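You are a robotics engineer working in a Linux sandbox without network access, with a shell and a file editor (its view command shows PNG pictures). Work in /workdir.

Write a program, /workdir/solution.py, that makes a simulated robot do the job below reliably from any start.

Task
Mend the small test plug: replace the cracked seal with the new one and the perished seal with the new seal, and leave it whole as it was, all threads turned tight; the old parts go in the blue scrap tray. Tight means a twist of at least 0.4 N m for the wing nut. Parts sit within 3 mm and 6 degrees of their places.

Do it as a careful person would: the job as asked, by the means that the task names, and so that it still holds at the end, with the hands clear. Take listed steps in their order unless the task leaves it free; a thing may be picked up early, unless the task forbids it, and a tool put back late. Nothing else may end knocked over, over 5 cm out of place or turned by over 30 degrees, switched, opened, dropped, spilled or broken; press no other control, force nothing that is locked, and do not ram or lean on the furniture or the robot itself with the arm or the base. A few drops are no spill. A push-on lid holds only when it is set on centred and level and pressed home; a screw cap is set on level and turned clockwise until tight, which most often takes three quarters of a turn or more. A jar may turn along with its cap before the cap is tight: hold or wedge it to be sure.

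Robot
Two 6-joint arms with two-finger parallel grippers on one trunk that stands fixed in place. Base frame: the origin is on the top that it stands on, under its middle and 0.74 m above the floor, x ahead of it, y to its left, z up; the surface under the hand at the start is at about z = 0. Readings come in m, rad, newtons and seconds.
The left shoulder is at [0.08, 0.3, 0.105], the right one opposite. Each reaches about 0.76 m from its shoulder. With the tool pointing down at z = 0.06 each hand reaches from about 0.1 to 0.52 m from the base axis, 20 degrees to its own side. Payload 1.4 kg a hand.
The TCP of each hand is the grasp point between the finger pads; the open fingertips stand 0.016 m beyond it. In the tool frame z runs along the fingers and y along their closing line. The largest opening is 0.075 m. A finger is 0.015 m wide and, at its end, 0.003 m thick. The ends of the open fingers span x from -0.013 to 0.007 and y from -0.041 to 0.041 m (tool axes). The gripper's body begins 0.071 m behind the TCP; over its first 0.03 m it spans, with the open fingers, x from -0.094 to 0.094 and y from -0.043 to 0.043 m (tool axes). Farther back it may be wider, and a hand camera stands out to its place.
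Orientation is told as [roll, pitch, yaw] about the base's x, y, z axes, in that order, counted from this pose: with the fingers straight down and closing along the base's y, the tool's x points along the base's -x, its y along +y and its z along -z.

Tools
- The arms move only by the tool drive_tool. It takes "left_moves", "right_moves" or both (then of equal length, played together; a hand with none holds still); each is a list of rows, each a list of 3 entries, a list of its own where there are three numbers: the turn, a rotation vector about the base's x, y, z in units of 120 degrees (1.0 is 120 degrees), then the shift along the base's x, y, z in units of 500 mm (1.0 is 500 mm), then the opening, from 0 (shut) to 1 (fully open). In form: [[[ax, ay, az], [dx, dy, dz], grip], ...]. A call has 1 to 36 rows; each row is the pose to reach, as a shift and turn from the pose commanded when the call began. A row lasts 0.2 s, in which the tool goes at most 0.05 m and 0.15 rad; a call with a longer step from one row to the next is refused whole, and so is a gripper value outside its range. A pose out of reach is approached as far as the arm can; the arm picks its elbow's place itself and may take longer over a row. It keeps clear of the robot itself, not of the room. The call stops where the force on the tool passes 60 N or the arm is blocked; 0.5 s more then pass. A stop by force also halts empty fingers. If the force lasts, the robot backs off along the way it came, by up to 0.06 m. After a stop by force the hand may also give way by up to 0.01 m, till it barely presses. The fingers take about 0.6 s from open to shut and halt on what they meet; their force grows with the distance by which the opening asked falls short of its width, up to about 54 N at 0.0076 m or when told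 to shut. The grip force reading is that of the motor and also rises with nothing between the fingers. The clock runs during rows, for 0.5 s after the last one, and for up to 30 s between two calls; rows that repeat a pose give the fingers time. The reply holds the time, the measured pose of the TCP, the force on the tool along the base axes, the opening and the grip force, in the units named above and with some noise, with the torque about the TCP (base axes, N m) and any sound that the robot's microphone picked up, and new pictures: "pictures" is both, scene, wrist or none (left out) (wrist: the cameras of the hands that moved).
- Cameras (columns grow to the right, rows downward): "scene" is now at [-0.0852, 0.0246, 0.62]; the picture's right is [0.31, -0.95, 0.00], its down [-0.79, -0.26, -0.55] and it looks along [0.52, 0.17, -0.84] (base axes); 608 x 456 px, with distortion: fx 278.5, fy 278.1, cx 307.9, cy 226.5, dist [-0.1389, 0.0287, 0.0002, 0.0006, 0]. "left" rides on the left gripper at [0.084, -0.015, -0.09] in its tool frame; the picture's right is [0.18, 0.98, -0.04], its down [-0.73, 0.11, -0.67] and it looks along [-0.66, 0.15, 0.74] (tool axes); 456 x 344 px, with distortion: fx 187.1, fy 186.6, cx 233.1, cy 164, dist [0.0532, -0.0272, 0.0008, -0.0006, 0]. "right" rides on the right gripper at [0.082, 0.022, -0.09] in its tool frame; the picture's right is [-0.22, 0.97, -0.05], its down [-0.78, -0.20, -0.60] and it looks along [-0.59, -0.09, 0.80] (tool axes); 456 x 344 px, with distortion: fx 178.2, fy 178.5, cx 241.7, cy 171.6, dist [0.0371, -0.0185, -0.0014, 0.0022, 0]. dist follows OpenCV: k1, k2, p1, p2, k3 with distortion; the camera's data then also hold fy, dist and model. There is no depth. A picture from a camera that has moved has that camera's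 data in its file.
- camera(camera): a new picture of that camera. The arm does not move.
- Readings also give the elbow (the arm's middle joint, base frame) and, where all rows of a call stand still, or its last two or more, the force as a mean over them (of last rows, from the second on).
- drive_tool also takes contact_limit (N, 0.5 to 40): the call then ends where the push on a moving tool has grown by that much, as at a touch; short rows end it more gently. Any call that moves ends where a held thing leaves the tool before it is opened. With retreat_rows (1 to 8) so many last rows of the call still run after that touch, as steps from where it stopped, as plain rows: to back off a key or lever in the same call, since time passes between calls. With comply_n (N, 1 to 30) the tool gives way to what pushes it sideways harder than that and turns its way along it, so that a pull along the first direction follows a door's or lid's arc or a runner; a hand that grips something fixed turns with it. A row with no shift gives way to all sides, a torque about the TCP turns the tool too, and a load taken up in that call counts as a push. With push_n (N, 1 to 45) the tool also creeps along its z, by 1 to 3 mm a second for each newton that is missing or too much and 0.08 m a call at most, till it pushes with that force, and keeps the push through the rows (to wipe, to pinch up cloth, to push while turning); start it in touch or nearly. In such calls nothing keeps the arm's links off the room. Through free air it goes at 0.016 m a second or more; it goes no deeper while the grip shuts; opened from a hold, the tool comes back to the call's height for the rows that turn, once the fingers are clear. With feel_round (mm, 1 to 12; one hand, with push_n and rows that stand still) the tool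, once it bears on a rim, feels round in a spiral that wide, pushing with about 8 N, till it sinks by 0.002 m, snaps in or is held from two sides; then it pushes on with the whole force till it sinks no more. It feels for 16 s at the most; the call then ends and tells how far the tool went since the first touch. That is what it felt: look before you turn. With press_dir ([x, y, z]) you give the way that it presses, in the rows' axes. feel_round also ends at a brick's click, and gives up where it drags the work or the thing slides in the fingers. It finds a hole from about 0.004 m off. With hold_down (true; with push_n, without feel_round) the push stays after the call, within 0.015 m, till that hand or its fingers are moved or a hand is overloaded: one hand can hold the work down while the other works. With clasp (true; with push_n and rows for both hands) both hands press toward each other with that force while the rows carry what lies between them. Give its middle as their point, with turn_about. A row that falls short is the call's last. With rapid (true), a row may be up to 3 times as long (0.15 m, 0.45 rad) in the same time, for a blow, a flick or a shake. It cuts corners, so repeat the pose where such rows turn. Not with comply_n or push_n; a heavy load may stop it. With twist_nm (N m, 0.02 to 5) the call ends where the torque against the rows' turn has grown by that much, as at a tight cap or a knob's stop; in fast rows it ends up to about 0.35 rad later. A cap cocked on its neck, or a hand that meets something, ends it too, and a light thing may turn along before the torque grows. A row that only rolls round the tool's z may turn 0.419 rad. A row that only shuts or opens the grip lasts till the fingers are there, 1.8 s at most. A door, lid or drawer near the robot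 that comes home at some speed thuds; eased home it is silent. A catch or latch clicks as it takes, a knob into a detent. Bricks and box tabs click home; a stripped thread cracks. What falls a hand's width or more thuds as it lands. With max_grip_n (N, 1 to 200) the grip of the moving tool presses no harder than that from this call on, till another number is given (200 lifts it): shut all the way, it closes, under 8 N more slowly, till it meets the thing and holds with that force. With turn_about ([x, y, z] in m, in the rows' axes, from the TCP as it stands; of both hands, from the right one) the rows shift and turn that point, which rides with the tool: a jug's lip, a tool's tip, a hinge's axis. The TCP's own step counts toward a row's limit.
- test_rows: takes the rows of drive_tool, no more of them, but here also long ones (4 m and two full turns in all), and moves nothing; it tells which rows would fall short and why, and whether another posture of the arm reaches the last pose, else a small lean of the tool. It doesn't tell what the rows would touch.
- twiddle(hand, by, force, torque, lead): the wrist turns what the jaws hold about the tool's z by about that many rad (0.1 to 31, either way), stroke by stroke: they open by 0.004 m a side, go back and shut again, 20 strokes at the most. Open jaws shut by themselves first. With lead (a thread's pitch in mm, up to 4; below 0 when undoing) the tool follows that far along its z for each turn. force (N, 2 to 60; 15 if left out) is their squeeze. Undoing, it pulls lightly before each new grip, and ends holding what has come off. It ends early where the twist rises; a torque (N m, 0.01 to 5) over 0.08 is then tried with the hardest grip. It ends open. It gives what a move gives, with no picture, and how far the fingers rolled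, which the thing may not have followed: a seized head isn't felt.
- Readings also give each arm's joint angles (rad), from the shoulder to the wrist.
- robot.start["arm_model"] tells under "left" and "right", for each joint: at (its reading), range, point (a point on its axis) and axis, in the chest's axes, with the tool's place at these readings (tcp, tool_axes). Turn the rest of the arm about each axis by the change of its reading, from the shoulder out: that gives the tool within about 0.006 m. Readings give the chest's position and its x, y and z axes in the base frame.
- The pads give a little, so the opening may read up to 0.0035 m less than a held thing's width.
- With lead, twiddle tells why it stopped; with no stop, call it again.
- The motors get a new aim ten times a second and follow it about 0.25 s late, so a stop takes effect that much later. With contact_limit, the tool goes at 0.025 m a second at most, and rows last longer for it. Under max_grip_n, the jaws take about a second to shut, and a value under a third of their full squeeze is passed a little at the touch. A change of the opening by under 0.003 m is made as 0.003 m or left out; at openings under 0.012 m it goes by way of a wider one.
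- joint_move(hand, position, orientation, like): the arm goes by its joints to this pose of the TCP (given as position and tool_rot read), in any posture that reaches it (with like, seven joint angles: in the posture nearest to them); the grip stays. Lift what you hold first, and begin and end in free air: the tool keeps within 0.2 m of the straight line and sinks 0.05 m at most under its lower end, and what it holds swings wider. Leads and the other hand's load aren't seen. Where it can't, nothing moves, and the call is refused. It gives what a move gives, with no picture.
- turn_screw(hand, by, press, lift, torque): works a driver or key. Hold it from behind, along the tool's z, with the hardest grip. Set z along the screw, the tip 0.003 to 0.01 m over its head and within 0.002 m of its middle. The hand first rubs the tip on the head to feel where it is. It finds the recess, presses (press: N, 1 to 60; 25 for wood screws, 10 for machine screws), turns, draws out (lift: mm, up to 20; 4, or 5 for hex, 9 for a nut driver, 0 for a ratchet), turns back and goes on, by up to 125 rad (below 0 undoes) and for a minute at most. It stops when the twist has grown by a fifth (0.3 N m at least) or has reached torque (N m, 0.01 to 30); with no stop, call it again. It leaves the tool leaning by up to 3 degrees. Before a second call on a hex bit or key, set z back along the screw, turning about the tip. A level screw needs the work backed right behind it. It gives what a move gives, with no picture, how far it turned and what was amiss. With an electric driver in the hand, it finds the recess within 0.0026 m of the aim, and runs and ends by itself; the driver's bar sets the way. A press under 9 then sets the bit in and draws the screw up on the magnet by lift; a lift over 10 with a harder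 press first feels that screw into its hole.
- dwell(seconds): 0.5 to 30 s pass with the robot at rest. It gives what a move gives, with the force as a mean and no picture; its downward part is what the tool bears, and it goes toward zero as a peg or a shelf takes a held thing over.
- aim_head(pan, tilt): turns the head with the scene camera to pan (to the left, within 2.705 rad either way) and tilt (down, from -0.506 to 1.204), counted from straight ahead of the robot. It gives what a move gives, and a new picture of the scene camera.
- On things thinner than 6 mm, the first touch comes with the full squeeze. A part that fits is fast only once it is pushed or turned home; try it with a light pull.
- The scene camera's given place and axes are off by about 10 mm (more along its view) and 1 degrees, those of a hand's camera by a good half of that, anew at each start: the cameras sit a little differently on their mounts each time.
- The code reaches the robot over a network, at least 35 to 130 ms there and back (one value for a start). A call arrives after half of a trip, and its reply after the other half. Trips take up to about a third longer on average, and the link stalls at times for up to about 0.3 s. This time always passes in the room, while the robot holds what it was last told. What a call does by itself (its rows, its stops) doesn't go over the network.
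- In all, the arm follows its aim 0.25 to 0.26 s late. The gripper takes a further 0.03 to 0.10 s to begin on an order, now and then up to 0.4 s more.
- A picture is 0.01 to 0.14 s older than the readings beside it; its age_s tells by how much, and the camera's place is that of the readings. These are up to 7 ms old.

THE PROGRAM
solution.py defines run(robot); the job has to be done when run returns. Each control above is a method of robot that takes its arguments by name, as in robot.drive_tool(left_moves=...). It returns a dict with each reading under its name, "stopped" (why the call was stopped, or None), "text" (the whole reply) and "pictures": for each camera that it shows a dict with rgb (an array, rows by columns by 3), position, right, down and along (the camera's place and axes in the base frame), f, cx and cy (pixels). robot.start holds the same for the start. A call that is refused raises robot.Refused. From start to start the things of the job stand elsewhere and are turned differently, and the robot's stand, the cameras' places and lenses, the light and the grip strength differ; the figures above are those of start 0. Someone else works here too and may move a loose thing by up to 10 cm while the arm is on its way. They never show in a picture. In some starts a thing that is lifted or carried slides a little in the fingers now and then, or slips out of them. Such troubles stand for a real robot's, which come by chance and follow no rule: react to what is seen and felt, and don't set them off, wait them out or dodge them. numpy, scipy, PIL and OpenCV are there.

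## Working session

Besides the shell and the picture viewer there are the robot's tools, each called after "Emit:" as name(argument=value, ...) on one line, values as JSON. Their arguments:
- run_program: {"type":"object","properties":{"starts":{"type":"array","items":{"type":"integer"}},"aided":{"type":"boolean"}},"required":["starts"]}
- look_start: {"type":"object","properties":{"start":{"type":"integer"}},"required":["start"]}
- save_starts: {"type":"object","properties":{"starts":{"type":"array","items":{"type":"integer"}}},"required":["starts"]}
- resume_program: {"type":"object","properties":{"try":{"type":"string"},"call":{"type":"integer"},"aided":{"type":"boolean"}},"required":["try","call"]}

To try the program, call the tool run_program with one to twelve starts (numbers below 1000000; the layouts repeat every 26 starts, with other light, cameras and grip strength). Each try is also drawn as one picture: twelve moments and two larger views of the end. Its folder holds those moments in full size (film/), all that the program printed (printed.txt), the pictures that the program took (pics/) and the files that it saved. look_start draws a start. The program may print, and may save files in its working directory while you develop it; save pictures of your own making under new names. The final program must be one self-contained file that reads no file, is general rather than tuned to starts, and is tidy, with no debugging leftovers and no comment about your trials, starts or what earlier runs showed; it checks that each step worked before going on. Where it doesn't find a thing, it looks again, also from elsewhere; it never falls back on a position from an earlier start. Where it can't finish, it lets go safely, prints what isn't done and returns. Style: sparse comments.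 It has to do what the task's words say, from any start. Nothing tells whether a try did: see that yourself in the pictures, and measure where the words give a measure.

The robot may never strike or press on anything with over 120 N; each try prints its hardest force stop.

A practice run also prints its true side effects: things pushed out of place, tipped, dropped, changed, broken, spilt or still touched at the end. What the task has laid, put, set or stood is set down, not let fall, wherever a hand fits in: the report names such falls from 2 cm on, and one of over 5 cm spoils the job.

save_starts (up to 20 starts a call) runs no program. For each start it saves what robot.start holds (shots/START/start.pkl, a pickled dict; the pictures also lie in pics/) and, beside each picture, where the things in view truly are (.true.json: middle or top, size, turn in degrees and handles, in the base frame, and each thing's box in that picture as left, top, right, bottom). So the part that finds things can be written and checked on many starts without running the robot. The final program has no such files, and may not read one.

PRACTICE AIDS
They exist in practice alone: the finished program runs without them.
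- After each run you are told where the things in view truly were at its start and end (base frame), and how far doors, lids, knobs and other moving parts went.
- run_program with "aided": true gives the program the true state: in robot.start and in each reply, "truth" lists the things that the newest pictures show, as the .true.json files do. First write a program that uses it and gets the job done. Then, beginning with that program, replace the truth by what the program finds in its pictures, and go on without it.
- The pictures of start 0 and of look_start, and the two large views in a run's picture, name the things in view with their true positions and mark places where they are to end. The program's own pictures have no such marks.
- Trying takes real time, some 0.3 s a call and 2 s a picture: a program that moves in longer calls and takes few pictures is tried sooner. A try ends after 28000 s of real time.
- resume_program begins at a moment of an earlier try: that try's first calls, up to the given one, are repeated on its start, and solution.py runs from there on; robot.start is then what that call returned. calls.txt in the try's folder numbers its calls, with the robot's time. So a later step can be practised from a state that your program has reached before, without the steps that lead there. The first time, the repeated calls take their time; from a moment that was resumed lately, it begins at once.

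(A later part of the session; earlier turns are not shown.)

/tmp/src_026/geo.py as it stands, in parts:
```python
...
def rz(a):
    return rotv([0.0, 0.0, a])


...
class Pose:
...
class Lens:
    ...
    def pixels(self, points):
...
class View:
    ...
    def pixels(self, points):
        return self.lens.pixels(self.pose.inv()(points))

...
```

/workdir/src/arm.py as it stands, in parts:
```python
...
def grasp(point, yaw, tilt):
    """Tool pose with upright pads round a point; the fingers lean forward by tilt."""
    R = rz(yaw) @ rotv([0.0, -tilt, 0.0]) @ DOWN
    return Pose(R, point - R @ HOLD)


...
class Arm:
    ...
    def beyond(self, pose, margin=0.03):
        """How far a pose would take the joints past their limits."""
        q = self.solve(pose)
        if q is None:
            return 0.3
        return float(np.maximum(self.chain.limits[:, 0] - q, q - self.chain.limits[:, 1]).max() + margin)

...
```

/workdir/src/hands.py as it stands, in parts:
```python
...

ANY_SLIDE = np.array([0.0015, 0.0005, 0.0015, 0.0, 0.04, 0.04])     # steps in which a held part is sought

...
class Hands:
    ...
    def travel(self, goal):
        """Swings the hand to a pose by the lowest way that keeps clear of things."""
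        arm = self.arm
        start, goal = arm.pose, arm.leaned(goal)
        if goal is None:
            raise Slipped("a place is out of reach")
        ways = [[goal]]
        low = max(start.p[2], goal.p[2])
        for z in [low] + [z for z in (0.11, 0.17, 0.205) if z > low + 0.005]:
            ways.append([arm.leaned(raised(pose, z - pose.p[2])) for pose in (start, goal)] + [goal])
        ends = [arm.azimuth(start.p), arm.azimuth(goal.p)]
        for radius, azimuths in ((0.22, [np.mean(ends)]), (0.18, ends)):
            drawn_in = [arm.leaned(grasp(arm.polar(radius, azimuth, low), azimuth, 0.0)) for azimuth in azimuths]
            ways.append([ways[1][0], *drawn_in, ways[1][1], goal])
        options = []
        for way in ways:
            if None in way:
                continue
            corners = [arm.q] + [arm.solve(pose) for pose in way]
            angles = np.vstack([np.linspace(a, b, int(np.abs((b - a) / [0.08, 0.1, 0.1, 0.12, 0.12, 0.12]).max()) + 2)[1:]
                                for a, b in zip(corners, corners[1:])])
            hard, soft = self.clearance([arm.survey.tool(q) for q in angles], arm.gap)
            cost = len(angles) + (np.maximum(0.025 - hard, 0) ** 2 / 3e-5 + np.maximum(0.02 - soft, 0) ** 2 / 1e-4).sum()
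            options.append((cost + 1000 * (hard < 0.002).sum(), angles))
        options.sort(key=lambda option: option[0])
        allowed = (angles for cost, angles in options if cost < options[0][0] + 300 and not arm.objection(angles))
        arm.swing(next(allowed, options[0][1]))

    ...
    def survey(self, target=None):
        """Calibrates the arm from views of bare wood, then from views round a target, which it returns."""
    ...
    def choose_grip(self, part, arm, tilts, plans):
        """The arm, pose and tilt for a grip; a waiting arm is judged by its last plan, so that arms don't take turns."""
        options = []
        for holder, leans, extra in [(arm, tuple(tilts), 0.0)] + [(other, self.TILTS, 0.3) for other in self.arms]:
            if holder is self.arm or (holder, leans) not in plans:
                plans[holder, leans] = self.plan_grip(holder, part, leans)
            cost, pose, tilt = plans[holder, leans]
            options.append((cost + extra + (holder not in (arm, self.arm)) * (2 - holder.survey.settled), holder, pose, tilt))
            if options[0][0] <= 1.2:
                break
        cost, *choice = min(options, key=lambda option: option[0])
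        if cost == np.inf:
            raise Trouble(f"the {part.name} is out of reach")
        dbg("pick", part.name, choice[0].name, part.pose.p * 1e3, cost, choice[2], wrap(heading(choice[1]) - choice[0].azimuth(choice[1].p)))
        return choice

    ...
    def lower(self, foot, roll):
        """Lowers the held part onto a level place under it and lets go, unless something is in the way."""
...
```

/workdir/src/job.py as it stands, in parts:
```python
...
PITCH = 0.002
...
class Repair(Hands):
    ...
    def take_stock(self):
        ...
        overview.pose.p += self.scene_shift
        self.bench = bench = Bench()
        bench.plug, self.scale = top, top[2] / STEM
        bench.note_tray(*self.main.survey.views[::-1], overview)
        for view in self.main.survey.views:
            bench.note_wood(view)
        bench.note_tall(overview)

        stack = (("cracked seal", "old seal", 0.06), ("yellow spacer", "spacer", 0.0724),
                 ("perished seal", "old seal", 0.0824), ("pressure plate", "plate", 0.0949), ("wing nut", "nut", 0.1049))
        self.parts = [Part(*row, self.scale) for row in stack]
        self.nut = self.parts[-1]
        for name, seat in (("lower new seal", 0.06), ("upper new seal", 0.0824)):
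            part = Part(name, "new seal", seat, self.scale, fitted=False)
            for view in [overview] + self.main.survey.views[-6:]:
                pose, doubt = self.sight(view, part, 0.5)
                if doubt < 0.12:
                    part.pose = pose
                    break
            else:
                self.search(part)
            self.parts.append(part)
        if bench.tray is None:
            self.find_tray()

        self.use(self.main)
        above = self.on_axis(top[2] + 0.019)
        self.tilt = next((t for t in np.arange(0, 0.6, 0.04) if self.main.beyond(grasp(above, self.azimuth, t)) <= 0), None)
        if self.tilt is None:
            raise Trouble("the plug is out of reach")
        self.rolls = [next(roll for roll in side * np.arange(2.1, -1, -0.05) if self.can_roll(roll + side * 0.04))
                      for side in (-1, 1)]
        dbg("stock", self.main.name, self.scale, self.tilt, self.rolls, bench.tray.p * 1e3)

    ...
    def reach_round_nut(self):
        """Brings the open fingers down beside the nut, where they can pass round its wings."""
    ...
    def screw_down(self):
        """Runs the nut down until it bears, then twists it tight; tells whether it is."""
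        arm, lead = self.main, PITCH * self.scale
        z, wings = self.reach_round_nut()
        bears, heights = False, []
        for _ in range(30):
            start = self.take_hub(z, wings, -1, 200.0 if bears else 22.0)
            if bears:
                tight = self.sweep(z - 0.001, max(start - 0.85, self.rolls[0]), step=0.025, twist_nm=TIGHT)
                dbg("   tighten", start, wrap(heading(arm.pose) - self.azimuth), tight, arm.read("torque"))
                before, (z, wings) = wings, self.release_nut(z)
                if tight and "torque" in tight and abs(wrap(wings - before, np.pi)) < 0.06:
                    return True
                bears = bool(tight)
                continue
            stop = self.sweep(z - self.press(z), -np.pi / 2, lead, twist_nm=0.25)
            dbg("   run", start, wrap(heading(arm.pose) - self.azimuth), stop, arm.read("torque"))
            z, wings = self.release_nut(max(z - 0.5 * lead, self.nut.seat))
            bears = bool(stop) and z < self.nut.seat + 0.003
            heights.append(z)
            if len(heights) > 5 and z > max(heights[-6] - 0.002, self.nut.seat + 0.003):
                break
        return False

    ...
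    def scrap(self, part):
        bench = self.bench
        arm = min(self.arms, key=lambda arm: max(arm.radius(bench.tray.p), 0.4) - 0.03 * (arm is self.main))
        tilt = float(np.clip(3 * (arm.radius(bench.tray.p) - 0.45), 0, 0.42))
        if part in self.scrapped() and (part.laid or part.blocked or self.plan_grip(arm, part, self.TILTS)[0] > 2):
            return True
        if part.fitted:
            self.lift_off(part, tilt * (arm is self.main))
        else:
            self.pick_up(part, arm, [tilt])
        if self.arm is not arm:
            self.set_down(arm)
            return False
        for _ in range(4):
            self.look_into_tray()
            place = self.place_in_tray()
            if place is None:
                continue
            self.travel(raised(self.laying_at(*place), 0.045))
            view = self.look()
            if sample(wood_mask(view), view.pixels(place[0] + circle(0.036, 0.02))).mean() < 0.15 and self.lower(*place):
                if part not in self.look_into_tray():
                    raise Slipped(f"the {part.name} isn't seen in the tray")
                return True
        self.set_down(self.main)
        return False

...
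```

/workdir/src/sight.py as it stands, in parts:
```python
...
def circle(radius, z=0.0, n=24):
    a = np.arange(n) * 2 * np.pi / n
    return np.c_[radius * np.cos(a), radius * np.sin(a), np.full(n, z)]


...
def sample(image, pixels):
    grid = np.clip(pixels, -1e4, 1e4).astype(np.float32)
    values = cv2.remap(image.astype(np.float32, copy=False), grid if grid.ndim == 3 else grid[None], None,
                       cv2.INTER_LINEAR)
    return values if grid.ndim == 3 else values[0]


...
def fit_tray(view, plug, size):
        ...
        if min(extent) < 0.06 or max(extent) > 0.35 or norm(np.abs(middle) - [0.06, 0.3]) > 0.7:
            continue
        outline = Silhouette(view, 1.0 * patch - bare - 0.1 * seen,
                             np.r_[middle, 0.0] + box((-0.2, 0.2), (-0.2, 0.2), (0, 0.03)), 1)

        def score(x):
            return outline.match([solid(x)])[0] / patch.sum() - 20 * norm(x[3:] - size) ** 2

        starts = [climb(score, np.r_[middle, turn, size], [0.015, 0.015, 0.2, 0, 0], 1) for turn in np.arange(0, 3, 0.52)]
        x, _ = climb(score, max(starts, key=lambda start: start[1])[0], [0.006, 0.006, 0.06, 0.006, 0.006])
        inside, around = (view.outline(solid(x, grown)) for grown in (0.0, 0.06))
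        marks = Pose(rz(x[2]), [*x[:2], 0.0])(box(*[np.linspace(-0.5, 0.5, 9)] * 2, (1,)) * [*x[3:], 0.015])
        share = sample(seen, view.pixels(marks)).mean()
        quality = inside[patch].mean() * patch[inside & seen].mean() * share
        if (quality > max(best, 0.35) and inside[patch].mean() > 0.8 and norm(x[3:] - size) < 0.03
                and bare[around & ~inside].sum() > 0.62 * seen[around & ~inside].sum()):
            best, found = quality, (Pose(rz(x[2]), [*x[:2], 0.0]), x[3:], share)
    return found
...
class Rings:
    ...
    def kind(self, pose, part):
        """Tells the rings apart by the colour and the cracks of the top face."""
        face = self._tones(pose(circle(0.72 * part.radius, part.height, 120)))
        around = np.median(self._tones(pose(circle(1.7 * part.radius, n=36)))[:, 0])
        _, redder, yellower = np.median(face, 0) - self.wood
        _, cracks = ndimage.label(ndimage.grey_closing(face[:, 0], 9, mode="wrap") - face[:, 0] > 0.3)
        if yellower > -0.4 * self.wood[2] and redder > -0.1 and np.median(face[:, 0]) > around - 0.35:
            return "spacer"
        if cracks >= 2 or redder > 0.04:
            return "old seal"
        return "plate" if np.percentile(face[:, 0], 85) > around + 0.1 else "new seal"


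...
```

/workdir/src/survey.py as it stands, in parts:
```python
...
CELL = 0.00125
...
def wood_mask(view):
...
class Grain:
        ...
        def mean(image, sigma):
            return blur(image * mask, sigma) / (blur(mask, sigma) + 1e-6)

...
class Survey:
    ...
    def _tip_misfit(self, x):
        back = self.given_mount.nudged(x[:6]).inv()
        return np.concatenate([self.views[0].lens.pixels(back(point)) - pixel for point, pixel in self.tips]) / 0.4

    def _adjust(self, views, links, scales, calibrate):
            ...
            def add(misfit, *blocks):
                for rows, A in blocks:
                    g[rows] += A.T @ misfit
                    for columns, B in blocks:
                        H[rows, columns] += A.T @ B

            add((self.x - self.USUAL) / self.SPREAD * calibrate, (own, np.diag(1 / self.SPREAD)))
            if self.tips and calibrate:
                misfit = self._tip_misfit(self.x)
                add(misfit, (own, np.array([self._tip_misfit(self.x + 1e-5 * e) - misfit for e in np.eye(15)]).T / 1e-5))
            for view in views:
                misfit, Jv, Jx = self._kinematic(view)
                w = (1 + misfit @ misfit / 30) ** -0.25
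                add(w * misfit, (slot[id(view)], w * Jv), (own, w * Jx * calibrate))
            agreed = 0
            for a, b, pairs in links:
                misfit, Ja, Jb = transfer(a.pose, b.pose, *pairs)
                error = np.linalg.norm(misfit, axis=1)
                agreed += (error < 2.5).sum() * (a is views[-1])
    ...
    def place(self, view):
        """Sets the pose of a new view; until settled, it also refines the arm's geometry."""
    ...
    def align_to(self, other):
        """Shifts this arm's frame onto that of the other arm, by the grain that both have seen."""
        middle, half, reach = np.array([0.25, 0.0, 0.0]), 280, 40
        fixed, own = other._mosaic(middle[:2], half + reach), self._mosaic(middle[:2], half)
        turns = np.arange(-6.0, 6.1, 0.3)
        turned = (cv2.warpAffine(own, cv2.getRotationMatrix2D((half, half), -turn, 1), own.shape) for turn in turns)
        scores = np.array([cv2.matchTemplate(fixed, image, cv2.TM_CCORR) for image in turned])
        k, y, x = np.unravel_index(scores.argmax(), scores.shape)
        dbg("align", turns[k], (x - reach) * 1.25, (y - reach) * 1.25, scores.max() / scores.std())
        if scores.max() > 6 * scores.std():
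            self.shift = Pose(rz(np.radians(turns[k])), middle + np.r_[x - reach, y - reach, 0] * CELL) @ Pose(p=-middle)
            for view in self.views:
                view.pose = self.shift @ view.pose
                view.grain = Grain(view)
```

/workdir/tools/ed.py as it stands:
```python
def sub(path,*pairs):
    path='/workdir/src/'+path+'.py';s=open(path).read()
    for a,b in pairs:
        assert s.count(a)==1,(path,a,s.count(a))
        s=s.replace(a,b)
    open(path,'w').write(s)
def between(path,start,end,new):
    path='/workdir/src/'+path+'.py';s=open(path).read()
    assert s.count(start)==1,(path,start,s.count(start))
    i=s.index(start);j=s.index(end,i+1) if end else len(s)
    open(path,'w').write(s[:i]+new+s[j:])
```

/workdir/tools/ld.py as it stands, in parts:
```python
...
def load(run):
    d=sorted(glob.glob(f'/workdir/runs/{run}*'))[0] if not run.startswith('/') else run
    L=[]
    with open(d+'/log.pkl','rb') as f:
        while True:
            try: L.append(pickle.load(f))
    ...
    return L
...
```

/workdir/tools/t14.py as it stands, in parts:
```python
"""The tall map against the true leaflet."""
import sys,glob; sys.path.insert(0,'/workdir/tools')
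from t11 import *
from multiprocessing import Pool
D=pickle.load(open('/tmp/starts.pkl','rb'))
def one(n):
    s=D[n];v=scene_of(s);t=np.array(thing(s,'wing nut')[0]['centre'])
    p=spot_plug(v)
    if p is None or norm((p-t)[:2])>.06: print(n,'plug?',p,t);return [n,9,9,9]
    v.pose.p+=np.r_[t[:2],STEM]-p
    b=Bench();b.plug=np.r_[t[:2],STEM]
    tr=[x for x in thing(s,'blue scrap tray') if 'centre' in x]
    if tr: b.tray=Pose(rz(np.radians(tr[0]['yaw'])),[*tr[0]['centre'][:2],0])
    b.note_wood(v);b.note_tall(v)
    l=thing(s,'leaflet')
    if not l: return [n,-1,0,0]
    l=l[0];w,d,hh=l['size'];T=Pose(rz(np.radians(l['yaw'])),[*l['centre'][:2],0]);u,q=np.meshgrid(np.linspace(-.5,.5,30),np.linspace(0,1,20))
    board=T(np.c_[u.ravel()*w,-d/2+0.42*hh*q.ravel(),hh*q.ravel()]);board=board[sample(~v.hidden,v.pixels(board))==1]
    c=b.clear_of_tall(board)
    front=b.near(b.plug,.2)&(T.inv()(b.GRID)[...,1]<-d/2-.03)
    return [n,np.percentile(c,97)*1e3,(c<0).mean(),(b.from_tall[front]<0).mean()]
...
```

```bash
cd /workdir && python3 - <<'EOF'
import sys; sys.path.insert(0,'/workdir/tools')
from ed import *
sub('survey',('''                add(misfit, (own, np.array([self._tip_misfit(self.x + 1e-5 * e) - misfit for e in np.eye(15)]).T / 1e-5))
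''','''                slopes = [(self._tip_misfit(self.x + 1e-5 * e) - misfit) / 1e-5 for e in np.eye(15)]
                add(misfit, (own, np.array(slopes).T))
'''),
('''            self.shift = Pose(rz(np.radians(turns[k])), middle + np.r_[x - reach, y - reach, 0] * CELL) @ Pose(p=-middle)
''','''            offset = np.r_[x - reach, y - reach, 0] * CELL
            self.shift = Pose(rz(np.radians(turns[k])), middle + offset) @ Pose(p=-middle)
'''))
sub('sight',('''[0.015, 0.015, 0.2, 0, 0], 1) for turn in np.arange(0, 3, 0.52)]''','''[0.015, 0.015, 0.2, 0, 0], 1)
                  for turn in np.arange(0, 3, 0.52)]'''))
sub('hands',('''            angles = np.vstack([np.linspace(a, b, int(np.abs((b - a) / [0.08, 0.1, 0.1, 0.12, 0.12, 0.12]).max()) + 2)[1:]
''','''            angles = np.vstack([np.linspace(a, b, int(np.abs((b - a) / JOINT_STEPS).max()) + 2)[1:]
'''),
('''ANY_SLIDE =''','''JOINT_STEPS = np.array([0.08, 0.1, 0.1, 0.12, 0.12, 0.12])
ANY_SLIDE ='''),
('''            cost = len(angles) + (np.maximum(0.025 - hard, 0) ** 2 / 3e-5 + np.maximum(0.02 - soft, 0) ** 2 / 1e-4).sum()
            options.append((cost + 1000 * (hard < 0.002).sum(), angles))
''','''            risk = np.maximum(0.025 - hard, 0) ** 2 / 3e-5 + np.maximum(0.02 - soft, 0) ** 2 / 1e-4
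            options.append(((1 + risk + 1000 * (hard < 0.002)).sum(), angles))
'''),
('''a waiting arm is judged by its last plan, so that arms don't take turns."""''','''a waiting arm is judged by its last plan, lest the arms take turns."""'''),
('''            options.append((cost + extra + (holder not in (arm, self.arm)) * (2 - holder.survey.settled), holder, pose, tilt))
''','''            change = (holder not in (arm, self.arm)) * (2 - holder.survey.settled)
            options.append((cost + extra + change, holder, pose, tilt))
'''))
sub('job',('''("pressure plate", "plate", 0.0949), ("wing nut", "nut", 0.1049))''','''("pressure plate", "plate", 0.0949),
                 ("wing nut", "nut", 0.1049))'''),
('''        self.tilt = next((t for t in np.arange(0, 0.6, 0.04) if self.main.beyond(grasp(above, self.azimuth, t)) <= 0), None)
''','''        self.tilt = next((tilt for tilt in np.arange(0, 0.6, 0.04)
                          if self.main.beyond(grasp(above, self.azimuth, tilt)) <= 0), None)
'''),
('''            if sample(wood_mask(view), view.pixels(place[0] + circle(0.036, 0.02))).mean() < 0.15 and self.lower(*place):
''','''            over_tray = sample(wood_mask(view), view.pixels(place[0] + circle(0.036, 0.02))).mean() < 0.15
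            if over_tray and self.lower(*place):
'''),
('''        arm, lead = self.main, PITCH * self.scale
        z, wings = self.reach_round_nut()
        bears''','''        lead = PITCH * self.scale
        arm = self.main  # dbg
        z, wings = self.reach_round_nut()
        bears'''))
import pickle,numpy as np,collections
D=pickle.load(open('/tmp/starts.pkl','rb'));C=collections.Counter();Z=collections.Counter()
for n,s in D.items():
    T=[t for t in s['truth'] if 'centre' in t]
    C[tuple(t['name'] for t in sorted(T,key=lambda t:t['centre'][2]) if t['name'] in('cracked seal','perished seal','yellow spacer','pressure plate','wing nut'))]+=1
    z=[tuple(t['size']) for t in T if t['name']=='new seal'];Z[len(z),len(set(z))]+=1
print(C,Z,collections.Counter(t['name'] for s in D.values() for t in s['truth']))
EOF
python3 final.py
```

```text
2073 linesTraceback (most recent call last):
  File "<stdin>", line 49, in <module>
KeyError: 'size'
```

Emit:
run_program(starts=[201,202,203,204,205,206,207,208,209,210,211,212])

```text
start 201: the program ran to its end; ended at 1061 s after 773 calls; force stops 0; side effects: none; picture: runs/036_start201/film.png
truly, at the start (base frame, m): new seal middle [0.292, 0.157, -0.003]; yellow spacer middle [0.38, 0.236, 0.067], turned -141.0 degrees; new seal middle [0.11, 0.091, -0.003]; pressure plate middle [0.38, 0.236, 0.089], turned -141.0 degrees; wing nut middle [0.38, 0.236, 0.11], turned -141.0 degrees; cracked seal middle [0.38, 0.236, 0.056]; perished seal middle [0.38, 0.236, 0.078]; test plug body middle [0.38, 0.236, 0.066], turned -141.0 degrees; blue scrap tray middle [0.59, 0.418, 0.006], turned -136.0 degrees; leaflet middle [0.516, 0.029, 0.117], turned -156.0 degrees
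truly, at the end (base frame, m): new seal middle [0.379, 0.236, 0.056]; yellow spacer middle [0.38, 0.236, 0.067], turned -97.0 degrees; new seal middle [0.378, 0.236, 0.078]; pressure plate middle [0.379, 0.236, 0.089], turned -115.0 degrees; wing nut middle [0.38, 0.236, 0.11], turned -97.0 degrees; cracked seal middle [0.629, 0.461, 0.001]; perished seal middle [0.589, 0.397, 0.001]; blue scrap tray inside top [0.591, 0.42, -0.005], turned -134.0 degrees; test plug body middle [0.38, 0.236, 0.066], turned -143.0 degrees; leaflet middle [0.516, 0.029, 0.117], turned -156.0 degrees; blue scrap tray middle [0.591, 0.42, 0.006], turned -134.0 degrees
The plug is mended and tight, and the old seals are in the scrap tray.

start 202: the program ran to its end; ended at 1153 s after 924 calls; force stops 0; side effects: none; picture: runs/036_start202/film.png
truly, at the start (base frame, m): new seal middle [0.347, -0.214, -0.002]; yellow spacer middle [0.34, -0.037, 0.074], turned -44.0 degrees; new seal middle [0.454, -0.064, -0.002]; pressure plate middle [0.34, -0.037, 0.098], turned -44.0 degrees; wing nut middle [0.34, -0.037, 0.12], turned -44.0 degrees; cracked seal middle [0.34, -0.036, 0.062]; perished seal middle [0.34, -0.036, 0.086]; blue scrap tray inside top [0.258, 0.166, -0.005], turned -34.0 degrees; blue scrap tray middle [0.258, 0.166, 0.005], turned -34.0 degrees; test plug body middle [0.34, -0.037, 0.073], turned -44.0 degrees; leaflet middle [0.573, 0.175, 0.133], turned -45.0 degrees
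truly, at the end (base frame, m): new seal middle [0.341, -0.036, 0.062]; yellow spacer middle [0.339, -0.037, 0.074], turned -18.0 degrees; new seal middle [0.342, -0.037, 0.086]; pressure plate middle [0.34, -0.037, 0.098], turned -26.0 degrees; wing nut middle [0.34, -0.037, 0.12], turned -114.0 degrees; cracked seal middle [0.294, 0.155, 0.002]; perished seal middle [0.235, 0.181, 0.002]; blue scrap tray inside top [0.26, 0.166, -0.005], turned -34.0 degrees; blue scrap tray middle [0.26, 0.166, 0.005], turned -34.0 degrees; test plug body middle [0.34, -0.037, 0.073], turned -46.0 degrees; leaflet middle [0.573, 0.175, 0.133], turned -45.0 degrees
The plug is mended and tight, and the old seals are in the scrap tray.

start 203: the program ran to its end; ended at 1094 s after 787 calls; force stops 0; side effects: none; picture: runs/036_start203/film.png
truly, at the start (base frame, m): new seal middle [0.226, 0.249, 0.003]; yellow spacer middle [0.338, 0.228, 0.078], turned -137.0 degrees; new seal middle [0.464, 0.243, 0.003]; pressure plate middle [0.338, 0.228, 0.102], turned -137.0 degrees; wing nut middle [0.338, 0.228, 0.124], turned -137.0 degrees; cracked seal middle [0.339, 0.228, 0.066]; perished seal middle [0.339, 0.228, 0.09]; blue scrap tray inside top [0.555, 0.395, 0.0], turned -151.0 degrees; test plug body middle [0.338, 0.228, 0.077], turned -137.0 degrees; blue scrap tray middle [0.555, 0.395, 0.011], turned -151.0 degrees; leaflet middle [0.599, 0.07, 0.135], turned -136.0 degrees
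truly, at the end (base frame, m): new seal middle [0.338, 0.228, 0.066]; yellow spacer middle [0.338, 0.228, 0.078], turned -88.0 degrees; new seal middle [0.339, 0.229, 0.09]; pressure plate middle [0.338, 0.228, 0.102], turned -85.0 degrees; wing nut middle [0.338, 0.228, 0.124], turned -54.0 degrees; cracked seal middle [0.585, 0.404, 0.007]; perished seal middle [0.523, 0.38, 0.007]; test plug body middle [0.338, 0.228, 0.077], turned -139.0 degrees; blue scrap tray middle [0.555, 0.395, 0.011], turned -151.0 degrees; leaflet middle [0.599, 0.07, 0.135], turned -136.0 degrees
The plug is mended and tight, and the old seals are in the scrap tray.

start 204: the program ran to its end; ended at 1237 s after 1002 calls; force stops 0; side effects: none; picture: runs/036_start204/film.png
truly, at the start (base frame, m): new seal middle [0.288, -0.132, 0.0]; yellow spacer middle [0.388, -0.072, 0.068], turned -85.0 degrees; new seal middle [0.488, -0.142, 0.0]; pressure plate middle [0.388, -0.072, 0.089], turned -85.0 degrees; wing nut middle [0.388, -0.072, 0.109], turned -85.0 degrees; cracked seal middle [0.389, -0.072, 0.057]; perished seal middle [0.389, -0.072, 0.078]; blue scrap tray inside top [0.275, 0.121, -0.001], turned -84.0 degrees; test plug body middle [0.388, -0.072, 0.067], turned -85.0 degrees; blue scrap tray middle [0.275, 0.121, 0.01], turned -84.0 degrees; leaflet middle [0.61, 0.073, 0.121], turned -86.0 degrees
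truly, at the end (base frame, m): new seal middle [0.389, -0.074, 0.057]; yellow spacer middle [0.388, -0.072, 0.068], turned -11.0 degrees; new seal middle [0.388, -0.073, 0.078]; pressure plate middle [0.388, -0.073, 0.089], turned -47.0 degrees; wing nut middle [0.388, -0.072, 0.109], turned -106.0 degrees; cracked seal middle [0.269, 0.087, 0.005]; perished seal middle [0.262, 0.153, 0.005]; blue scrap tray inside top [0.275, 0.121, -0.001], turned -84.0 degrees; blue scrap tray middle [0.275, 0.121, 0.01], turned -84.0 degrees; test plug body middle [0.388, -0.072, 0.067], turned -88.0 degrees; leaflet middle [0.61, 0.073, 0.121], turned -86.0 degrees
The plug is mended and tight, and the old seals are in the scrap tray.

start 205: the program ran to its end; ended at 1233 s after 972 calls; force stops 0; side effects: none; picture: runs/036_start205/film.png
truly, at the start (base frame, m): new seal middle [0.262, -0.148, 0.001]; yellow spacer middle [0.315, -0.018, 0.077], turned -83.0 degrees; new seal middle [0.269, -0.267, 0.001]; pressure plate middle [0.315, -0.018, 0.102], turned -83.0 degrees; wing nut middle [0.315, -0.018, 0.124], turned -83.0 degrees; cracked seal middle [0.316, -0.017, 0.065]; perished seal middle [0.316, -0.017, 0.09]; blue scrap tray inside top [0.228, 0.238, -0.002], turned -63.0 degrees; blue scrap tray middle [0.228, 0.238, 0.009], turned -63.0 degrees; test plug body middle [0.315, -0.018, 0.076], turned -83.0 degrees; leaflet middle [0.585, 0.019, 0.125], turned -91.0 degrees
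truly, at the end (base frame, m): new seal middle [0.313, -0.018, 0.09]; yellow spacer middle [0.315, -0.018, 0.078], turned -31.0 degrees; new seal middle [0.314, -0.019, 0.065]; pressure plate middle [0.315, -0.018, 0.102], turned -41.0 degrees; wing nut middle [0.315, -0.018, 0.124], turned 20.0 degrees; cracked seal middle [0.211, 0.269, 0.005]; perished seal middle [0.242, 0.21, 0.005]; blue scrap tray inside top [0.228, 0.238, -0.002], turned -63.0 degrees; blue scrap tray middle [0.228, 0.238, 0.009], turned -63.0 degrees; test plug body middle [0.315, -0.018, 0.076], turned -85.0 degrees; leaflet middle [0.585, 0.019, 0.125], turned -91.0 degrees
The plug is mended and tight, and the old seals are in the scrap tray.

start 206: the program ran to its end; ended at 1040 s after 786 calls; force stops 0; side effects: none; picture: runs/036_start206/film.png
truly, at the start (base frame, m): new seal middle [0.14, 0.182, 0.005]; yellow spacer middle [0.246, 0.186, 0.073], turned -134.0 degrees; new seal middle [0.192, 0.057, 0.005]; pressure plate middle [0.246, 0.186, 0.095], turned -134.0 degrees; wing nut middle [0.246, 0.186, 0.115], turned -134.0 degrees; cracked seal middle [0.246, 0.186, 0.062]; perished seal middle [0.246, 0.186, 0.084]; blue scrap tray inside top [0.465, 0.39, 0.003], turned -134.0 degrees; blue scrap tray middle [0.465, 0.39, 0.014], turned -134.0 degrees; test plug body middle [0.246, 0.186, 0.072], turned -134.0 degrees; leaflet middle [0.373, -0.077, 0.129], turned -142.0 degrees
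truly, at the end (base frame, m): new seal middle [0.247, 0.186, 0.062]; yellow spacer middle [0.245, 0.186, 0.073], turned -115.0 degrees; new seal middle [0.245, 0.187, 0.084]; pressure plate middle [0.246, 0.186, 0.095], turned -87.0 degrees; wing nut middle [0.246, 0.186, 0.115], turned -71.0 degrees; cracked seal middle [0.484, 0.414, 0.009]; perished seal middle [0.438, 0.366, 0.009]; test plug body middle [0.246, 0.186, 0.072], turned -136.0 degrees; leaflet middle [0.373, -0.077, 0.129], turned -142.0 degrees; blue scrap tray middle [0.465, 0.39, 0.014], turned -134.0 degrees
The plug is mended and tight, and the old seals are in the scrap tray.

start 207: the program ran to its end; ended at 1150 s after 829 calls; force stops 0; side effects: none; picture: runs/036_start207/film.png
truly, at the start (base frame, m): new seal middle [0.248, 0.249, 0.003]; yellow spacer middle [0.401, 0.169, 0.071], turned -141.0 degrees; new seal middle [0.323, 0.096, 0.003]; pressure plate middle [0.401, 0.169, 0.093], turned -141.0 degrees; wing nut middle [0.401, 0.169, 0.113], turned -141.0 degrees; cracked seal middle [0.401, 0.169, 0.06]; perished seal middle [0.401, 0.169, 0.082]; blue scrap tray inside top [0.547, 0.371, 0.001], turned -157.0 degrees; test plug body middle [0.401, 0.169, 0.07], turned -141.0 degrees; blue scrap tray middle [0.547, 0.371, 0.012], turned -157.0 degrees; leaflet middle [0.628, 0.021, 0.138], turned -142.0 degrees
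truly, at the end (base frame, m): new seal middle [0.4, 0.169, 0.06]; yellow spacer middle [0.401, 0.169, 0.071], turned -131.0 degrees; new seal middle [0.402, 0.169, 0.082]; pressure plate middle [0.4, 0.169, 0.093], turned -145.0 degrees; wing nut middle [0.401, 0.169, 0.113], turned 179.0 degrees; cracked seal middle [0.587, 0.39, 0.007]; perished seal middle [0.517, 0.359, 0.007]; blue scrap tray inside top [0.547, 0.371, 0.001], turned -157.0 degrees; test plug body middle [0.401, 0.169, 0.07], turned -144.0 degrees; blue scrap tray middle [0.547, 0.371, 0.012], turned -157.0 degrees
The plug is mended and tight, and the old seals are in the scrap tray.

start 208: the program ran to its end; ended at 1039 s after 782 calls; force stops 0; side effects: none; picture: runs/036_start208/film.png
truly, at the start (base frame, m): new seal middle [0.264, 0.053, 0.007]; yellow spacer middle [0.318, 0.148, 0.082], turned -139.0 degrees; new seal middle [0.204, 0.156, 0.007]; pressure plate middle [0.318, 0.148, 0.106], turned -139.0 degrees; wing nut middle [0.318, 0.148, 0.128], turned -139.0 degrees; cracked seal middle [0.318, 0.148, 0.07]; perished seal middle [0.318, 0.148, 0.094]; blue scrap tray inside top [0.436, 0.279, 0.004], turned -158.0 degrees; blue scrap tray middle [0.436, 0.279, 0.016], turned -158.0 degrees; test plug body middle [0.318, 0.148, 0.081], turned -139.0 degrees; leaflet middle [0.476, -0.13, 0.137], turned -136.0 degrees
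truly, at the end (base frame, m): new seal middle [0.318, 0.148, 0.07]; yellow spacer middle [0.318, 0.148, 0.082], turned -116.0 degrees; new seal middle [0.318, 0.149, 0.094]; pressure plate middle [0.318, 0.148, 0.106], turned -142.0 degrees; wing nut middle [0.318, 0.148, 0.128], turned -96.0 degrees; cracked seal middle [0.47, 0.292, 0.011]; perished seal middle [0.407, 0.269, 0.011]; blue scrap tray inside top [0.436, 0.279, 0.004], turned -158.0 degrees; test plug body middle [0.318, 0.148, 0.081], turned -140.0 degrees; leaflet middle [0.476, -0.13, 0.137], turned -136.0 degrees; blue scrap tray middle [0.436, 0.279, 0.016], turned -158.0 degrees
The plug is mended and tight, and the old seals are in the scrap tray.

start 209: the program ran to its end; ended at 1241 s after 933 calls; force stops 0; side effects: none; picture: runs/036_start209/film.png
truly, at the start (base frame, m): new seal middle [0.213, 0.065, 0.007]; yellow spacer middle [0.351, -0.013, 0.082], turned -85.0 degrees; new seal middle [0.264, -0.287, 0.007]; pressure plate middle [0.351, -0.013, 0.106], turned -85.0 degrees; wing nut middle [0.351, -0.013, 0.128], turned -85.0 degrees; cracked seal middle [0.351, -0.013, 0.07]; perished seal middle [0.351, -0.013, 0.094]; blue scrap tray inside top [0.286, 0.266, 0.004], turned -42.0 degrees; blue scrap tray middle [0.286, 0.266, 0.016], turned -42.0 degrees; test plug body middle [0.351, -0.013, 0.081], turned -85.0 degrees; leaflet middle [0.602, 0.013, 0.13], turned -104.0 degrees
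truly, at the end (base frame, m): new seal middle [0.352, -0.015, 0.094]; yellow spacer middle [0.351, -0.014, 0.082], turned -80.0 degrees; new seal middle [0.351, -0.013, 0.07]; pressure plate middle [0.351, -0.013, 0.106], turned -89.0 degrees; wing nut middle [0.351, -0.013, 0.128], turned 46.0 degrees; cracked seal middle [0.308, 0.244, 0.011]; perished seal middle [0.26, 0.288, 0.011]; blue scrap tray inside top [0.286, 0.266, 0.004], turned -42.0 degrees; blue scrap tray middle [0.286, 0.266, 0.016], turned -42.0 degrees; test plug body middle [0.351, -0.013, 0.081], turned -86.0 degrees
The plug is mended and tight, and the old seals are in the scrap tray.

start 210: the program ran to its end; ended at 1008 s after 769 calls; force stops 0; side effects: none; picture: runs/036_start210/film.png
truly, at the start (base frame, m): new seal middle [0.265, 0.261, 0.003]; yellow spacer middle [0.383, 0.119, 0.07], turned -131.0 degrees; new seal middle [0.142, 0.155, 0.003]; pressure plate middle [0.383, 0.119, 0.092], turned -131.0 degrees; wing nut middle [0.383, 0.119, 0.112], turned -131.0 degrees; cracked seal middle [0.383, 0.119, 0.06]; perished seal middle [0.383, 0.119, 0.081]; blue scrap tray inside top [0.617, 0.311, 0.001], turned -125.0 degrees; test plug body middle [0.383, 0.119, 0.07], turned -131.0 degrees; blue scrap tray middle [0.617, 0.311, 0.013], turned -125.0 degrees; leaflet middle [0.554, -0.038, 0.121], turned -127.0 degrees
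truly, at the end (base frame, m): new seal middle [0.382, 0.119, 0.06]; yellow spacer middle [0.383, 0.119, 0.07], turned -91.0 degrees; new seal middle [0.384, 0.117, 0.081]; pressure plate middle [0.383, 0.119, 0.092], turned -88.0 degrees; wing nut middle [0.383, 0.119, 0.112], turned -172.0 degrees; cracked seal middle [0.635, 0.354, 0.007]; perished seal middle [0.604, 0.295, 0.007]; blue scrap tray inside top [0.617, 0.311, 0.001], turned -125.0 degrees; test plug body middle [0.383, 0.119, 0.07], turned -133.0 degrees; blue scrap tray middle [0.617, 0.311, 0.013], turned -125.0 degrees; leaflet middle [0.554, -0.038, 0.121], turned -127.0 degrees
The plug is mended and tight, and the old seals are in the scrap tray.

start 211: the program ran to its end; ended at 1235 s after 936 calls; force stops 0; side effects: none; picture: runs/036_start211/film.png
truly, at the start (base frame, m): new seal middle [0.39, -0.228, 0.005]; yellow spacer middle [0.358, 0.043, 0.078], turned -86.0 degrees; new seal middle [0.436, -0.117, 0.005]; pressure plate middle [0.358, 0.043, 0.101], turned -86.0 degrees; wing nut middle [0.358, 0.043, 0.122], turned -86.0 degrees; cracked seal middle [0.358, 0.043, 0.066]; perished seal middle [0.358, 0.043, 0.089]; blue scrap tray inside top [0.264, 0.313, 0.003], turned -92.0 degrees; blue scrap tray middle [0.264, 0.313, 0.014], turned -92.0 degrees; test plug body middle [0.358, 0.043, 0.077], turned -86.0 degrees; leaflet middle [0.637, -0.024, 0.129], turned -83.0 degrees
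truly, at the end (base frame, m): new seal middle [0.356, 0.044, 0.089]; yellow spacer middle [0.358, 0.043, 0.078], turned -27.0 degrees; new seal middle [0.356, 0.043, 0.066]; pressure plate middle [0.358, 0.043, 0.101], turned -59.0 degrees; wing nut middle [0.358, 0.043, 0.122], turned -152.0 degrees; cracked seal middle [0.272, 0.281, 0.009]; perished seal middle [0.266, 0.344, 0.009]; blue scrap tray inside top [0.264, 0.313, 0.003], turned -92.0 degrees; blue scrap tray middle [0.264, 0.313, 0.014], turned -92.0 degrees; test plug body middle [0.358, 0.043, 0.077], turned -88.0 degrees
The plug is mended and tight, and the old seals are in the scrap tray.

start 212: the program ran to its end; ended at 1032 s after 852 calls; force stops 0; side effects: none; picture: runs/036_start212/film.png
truly, at the start (base frame, m): new seal middle [0.463, 0.063, -0.004]; yellow spacer middle [0.385, 0.042, 0.063], turned -96.0 degrees; new seal middle [0.176, -0.215, -0.004]; pressure plate middle [0.385, 0.042, 0.085], turned -96.0 degrees; wing nut middle [0.385, 0.042, 0.104], turned -96.0 degrees; cracked seal middle [0.385, 0.042, 0.053]; perished seal middle [0.385, 0.042, 0.074]; blue scrap tray inside top [0.361, 0.349, -0.006], turned -99.0 degrees; blue scrap tray middle [0.361, 0.349, 0.006], turned -99.0 degrees; test plug body middle [0.385, 0.042, 0.063], turned -96.0 degrees; leaflet middle [0.663, -0.017, 0.134], turned -96.0 degrees
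truly, at the end (base frame, m): new seal middle [0.384, 0.04, 0.074]; yellow spacer middle [0.385, 0.042, 0.063], turned -62.0 degrees; new seal middle [0.384, 0.042, 0.053]; pressure plate middle [0.385, 0.042, 0.085], turned -39.0 degrees; wing nut middle [0.385, 0.042, 0.104], turned -57.0 degrees; cracked seal middle [0.371, 0.38, 0.0]; perished seal middle [0.358, 0.316, 0.0]; blue scrap tray inside top [0.361, 0.349, -0.006], turned -99.0 degrees; blue scrap tray middle [0.361, 0.349, 0.006], turned -99.0 degrees; test plug body middle [0.385, 0.042, 0.063], turned -98.0 degrees
The plug is mended and tight, and the old seals are in the scrap tray.
```

```bash
cd /workdir && ls runs | tail -20 && wc -l solution.py && ls runs/036* | head -30
```

```text
035_start1019
035_start1033
035_start1048
035_start1053
035_start1087
035_start1097
035_start84
035_start90
036_start201
036_start202
036_start203
036_start204
036_start205
036_start206
036_start207
036_start208
036_start209
036_start210
036_start211
036_start212
2072 solution.py
runs/036_start201:
calls.txt
film
film.png
pics
printed.txt
solution.py

runs/036_start202:
calls.txt
film
film.png
pics
printed.txt
solution.py

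runs/036_start203:
calls.txt
film
film.png
pics
printed.txt
solution.py

runs/036_start204:
calls.txt
film
film.png
pics
printed.txt
```

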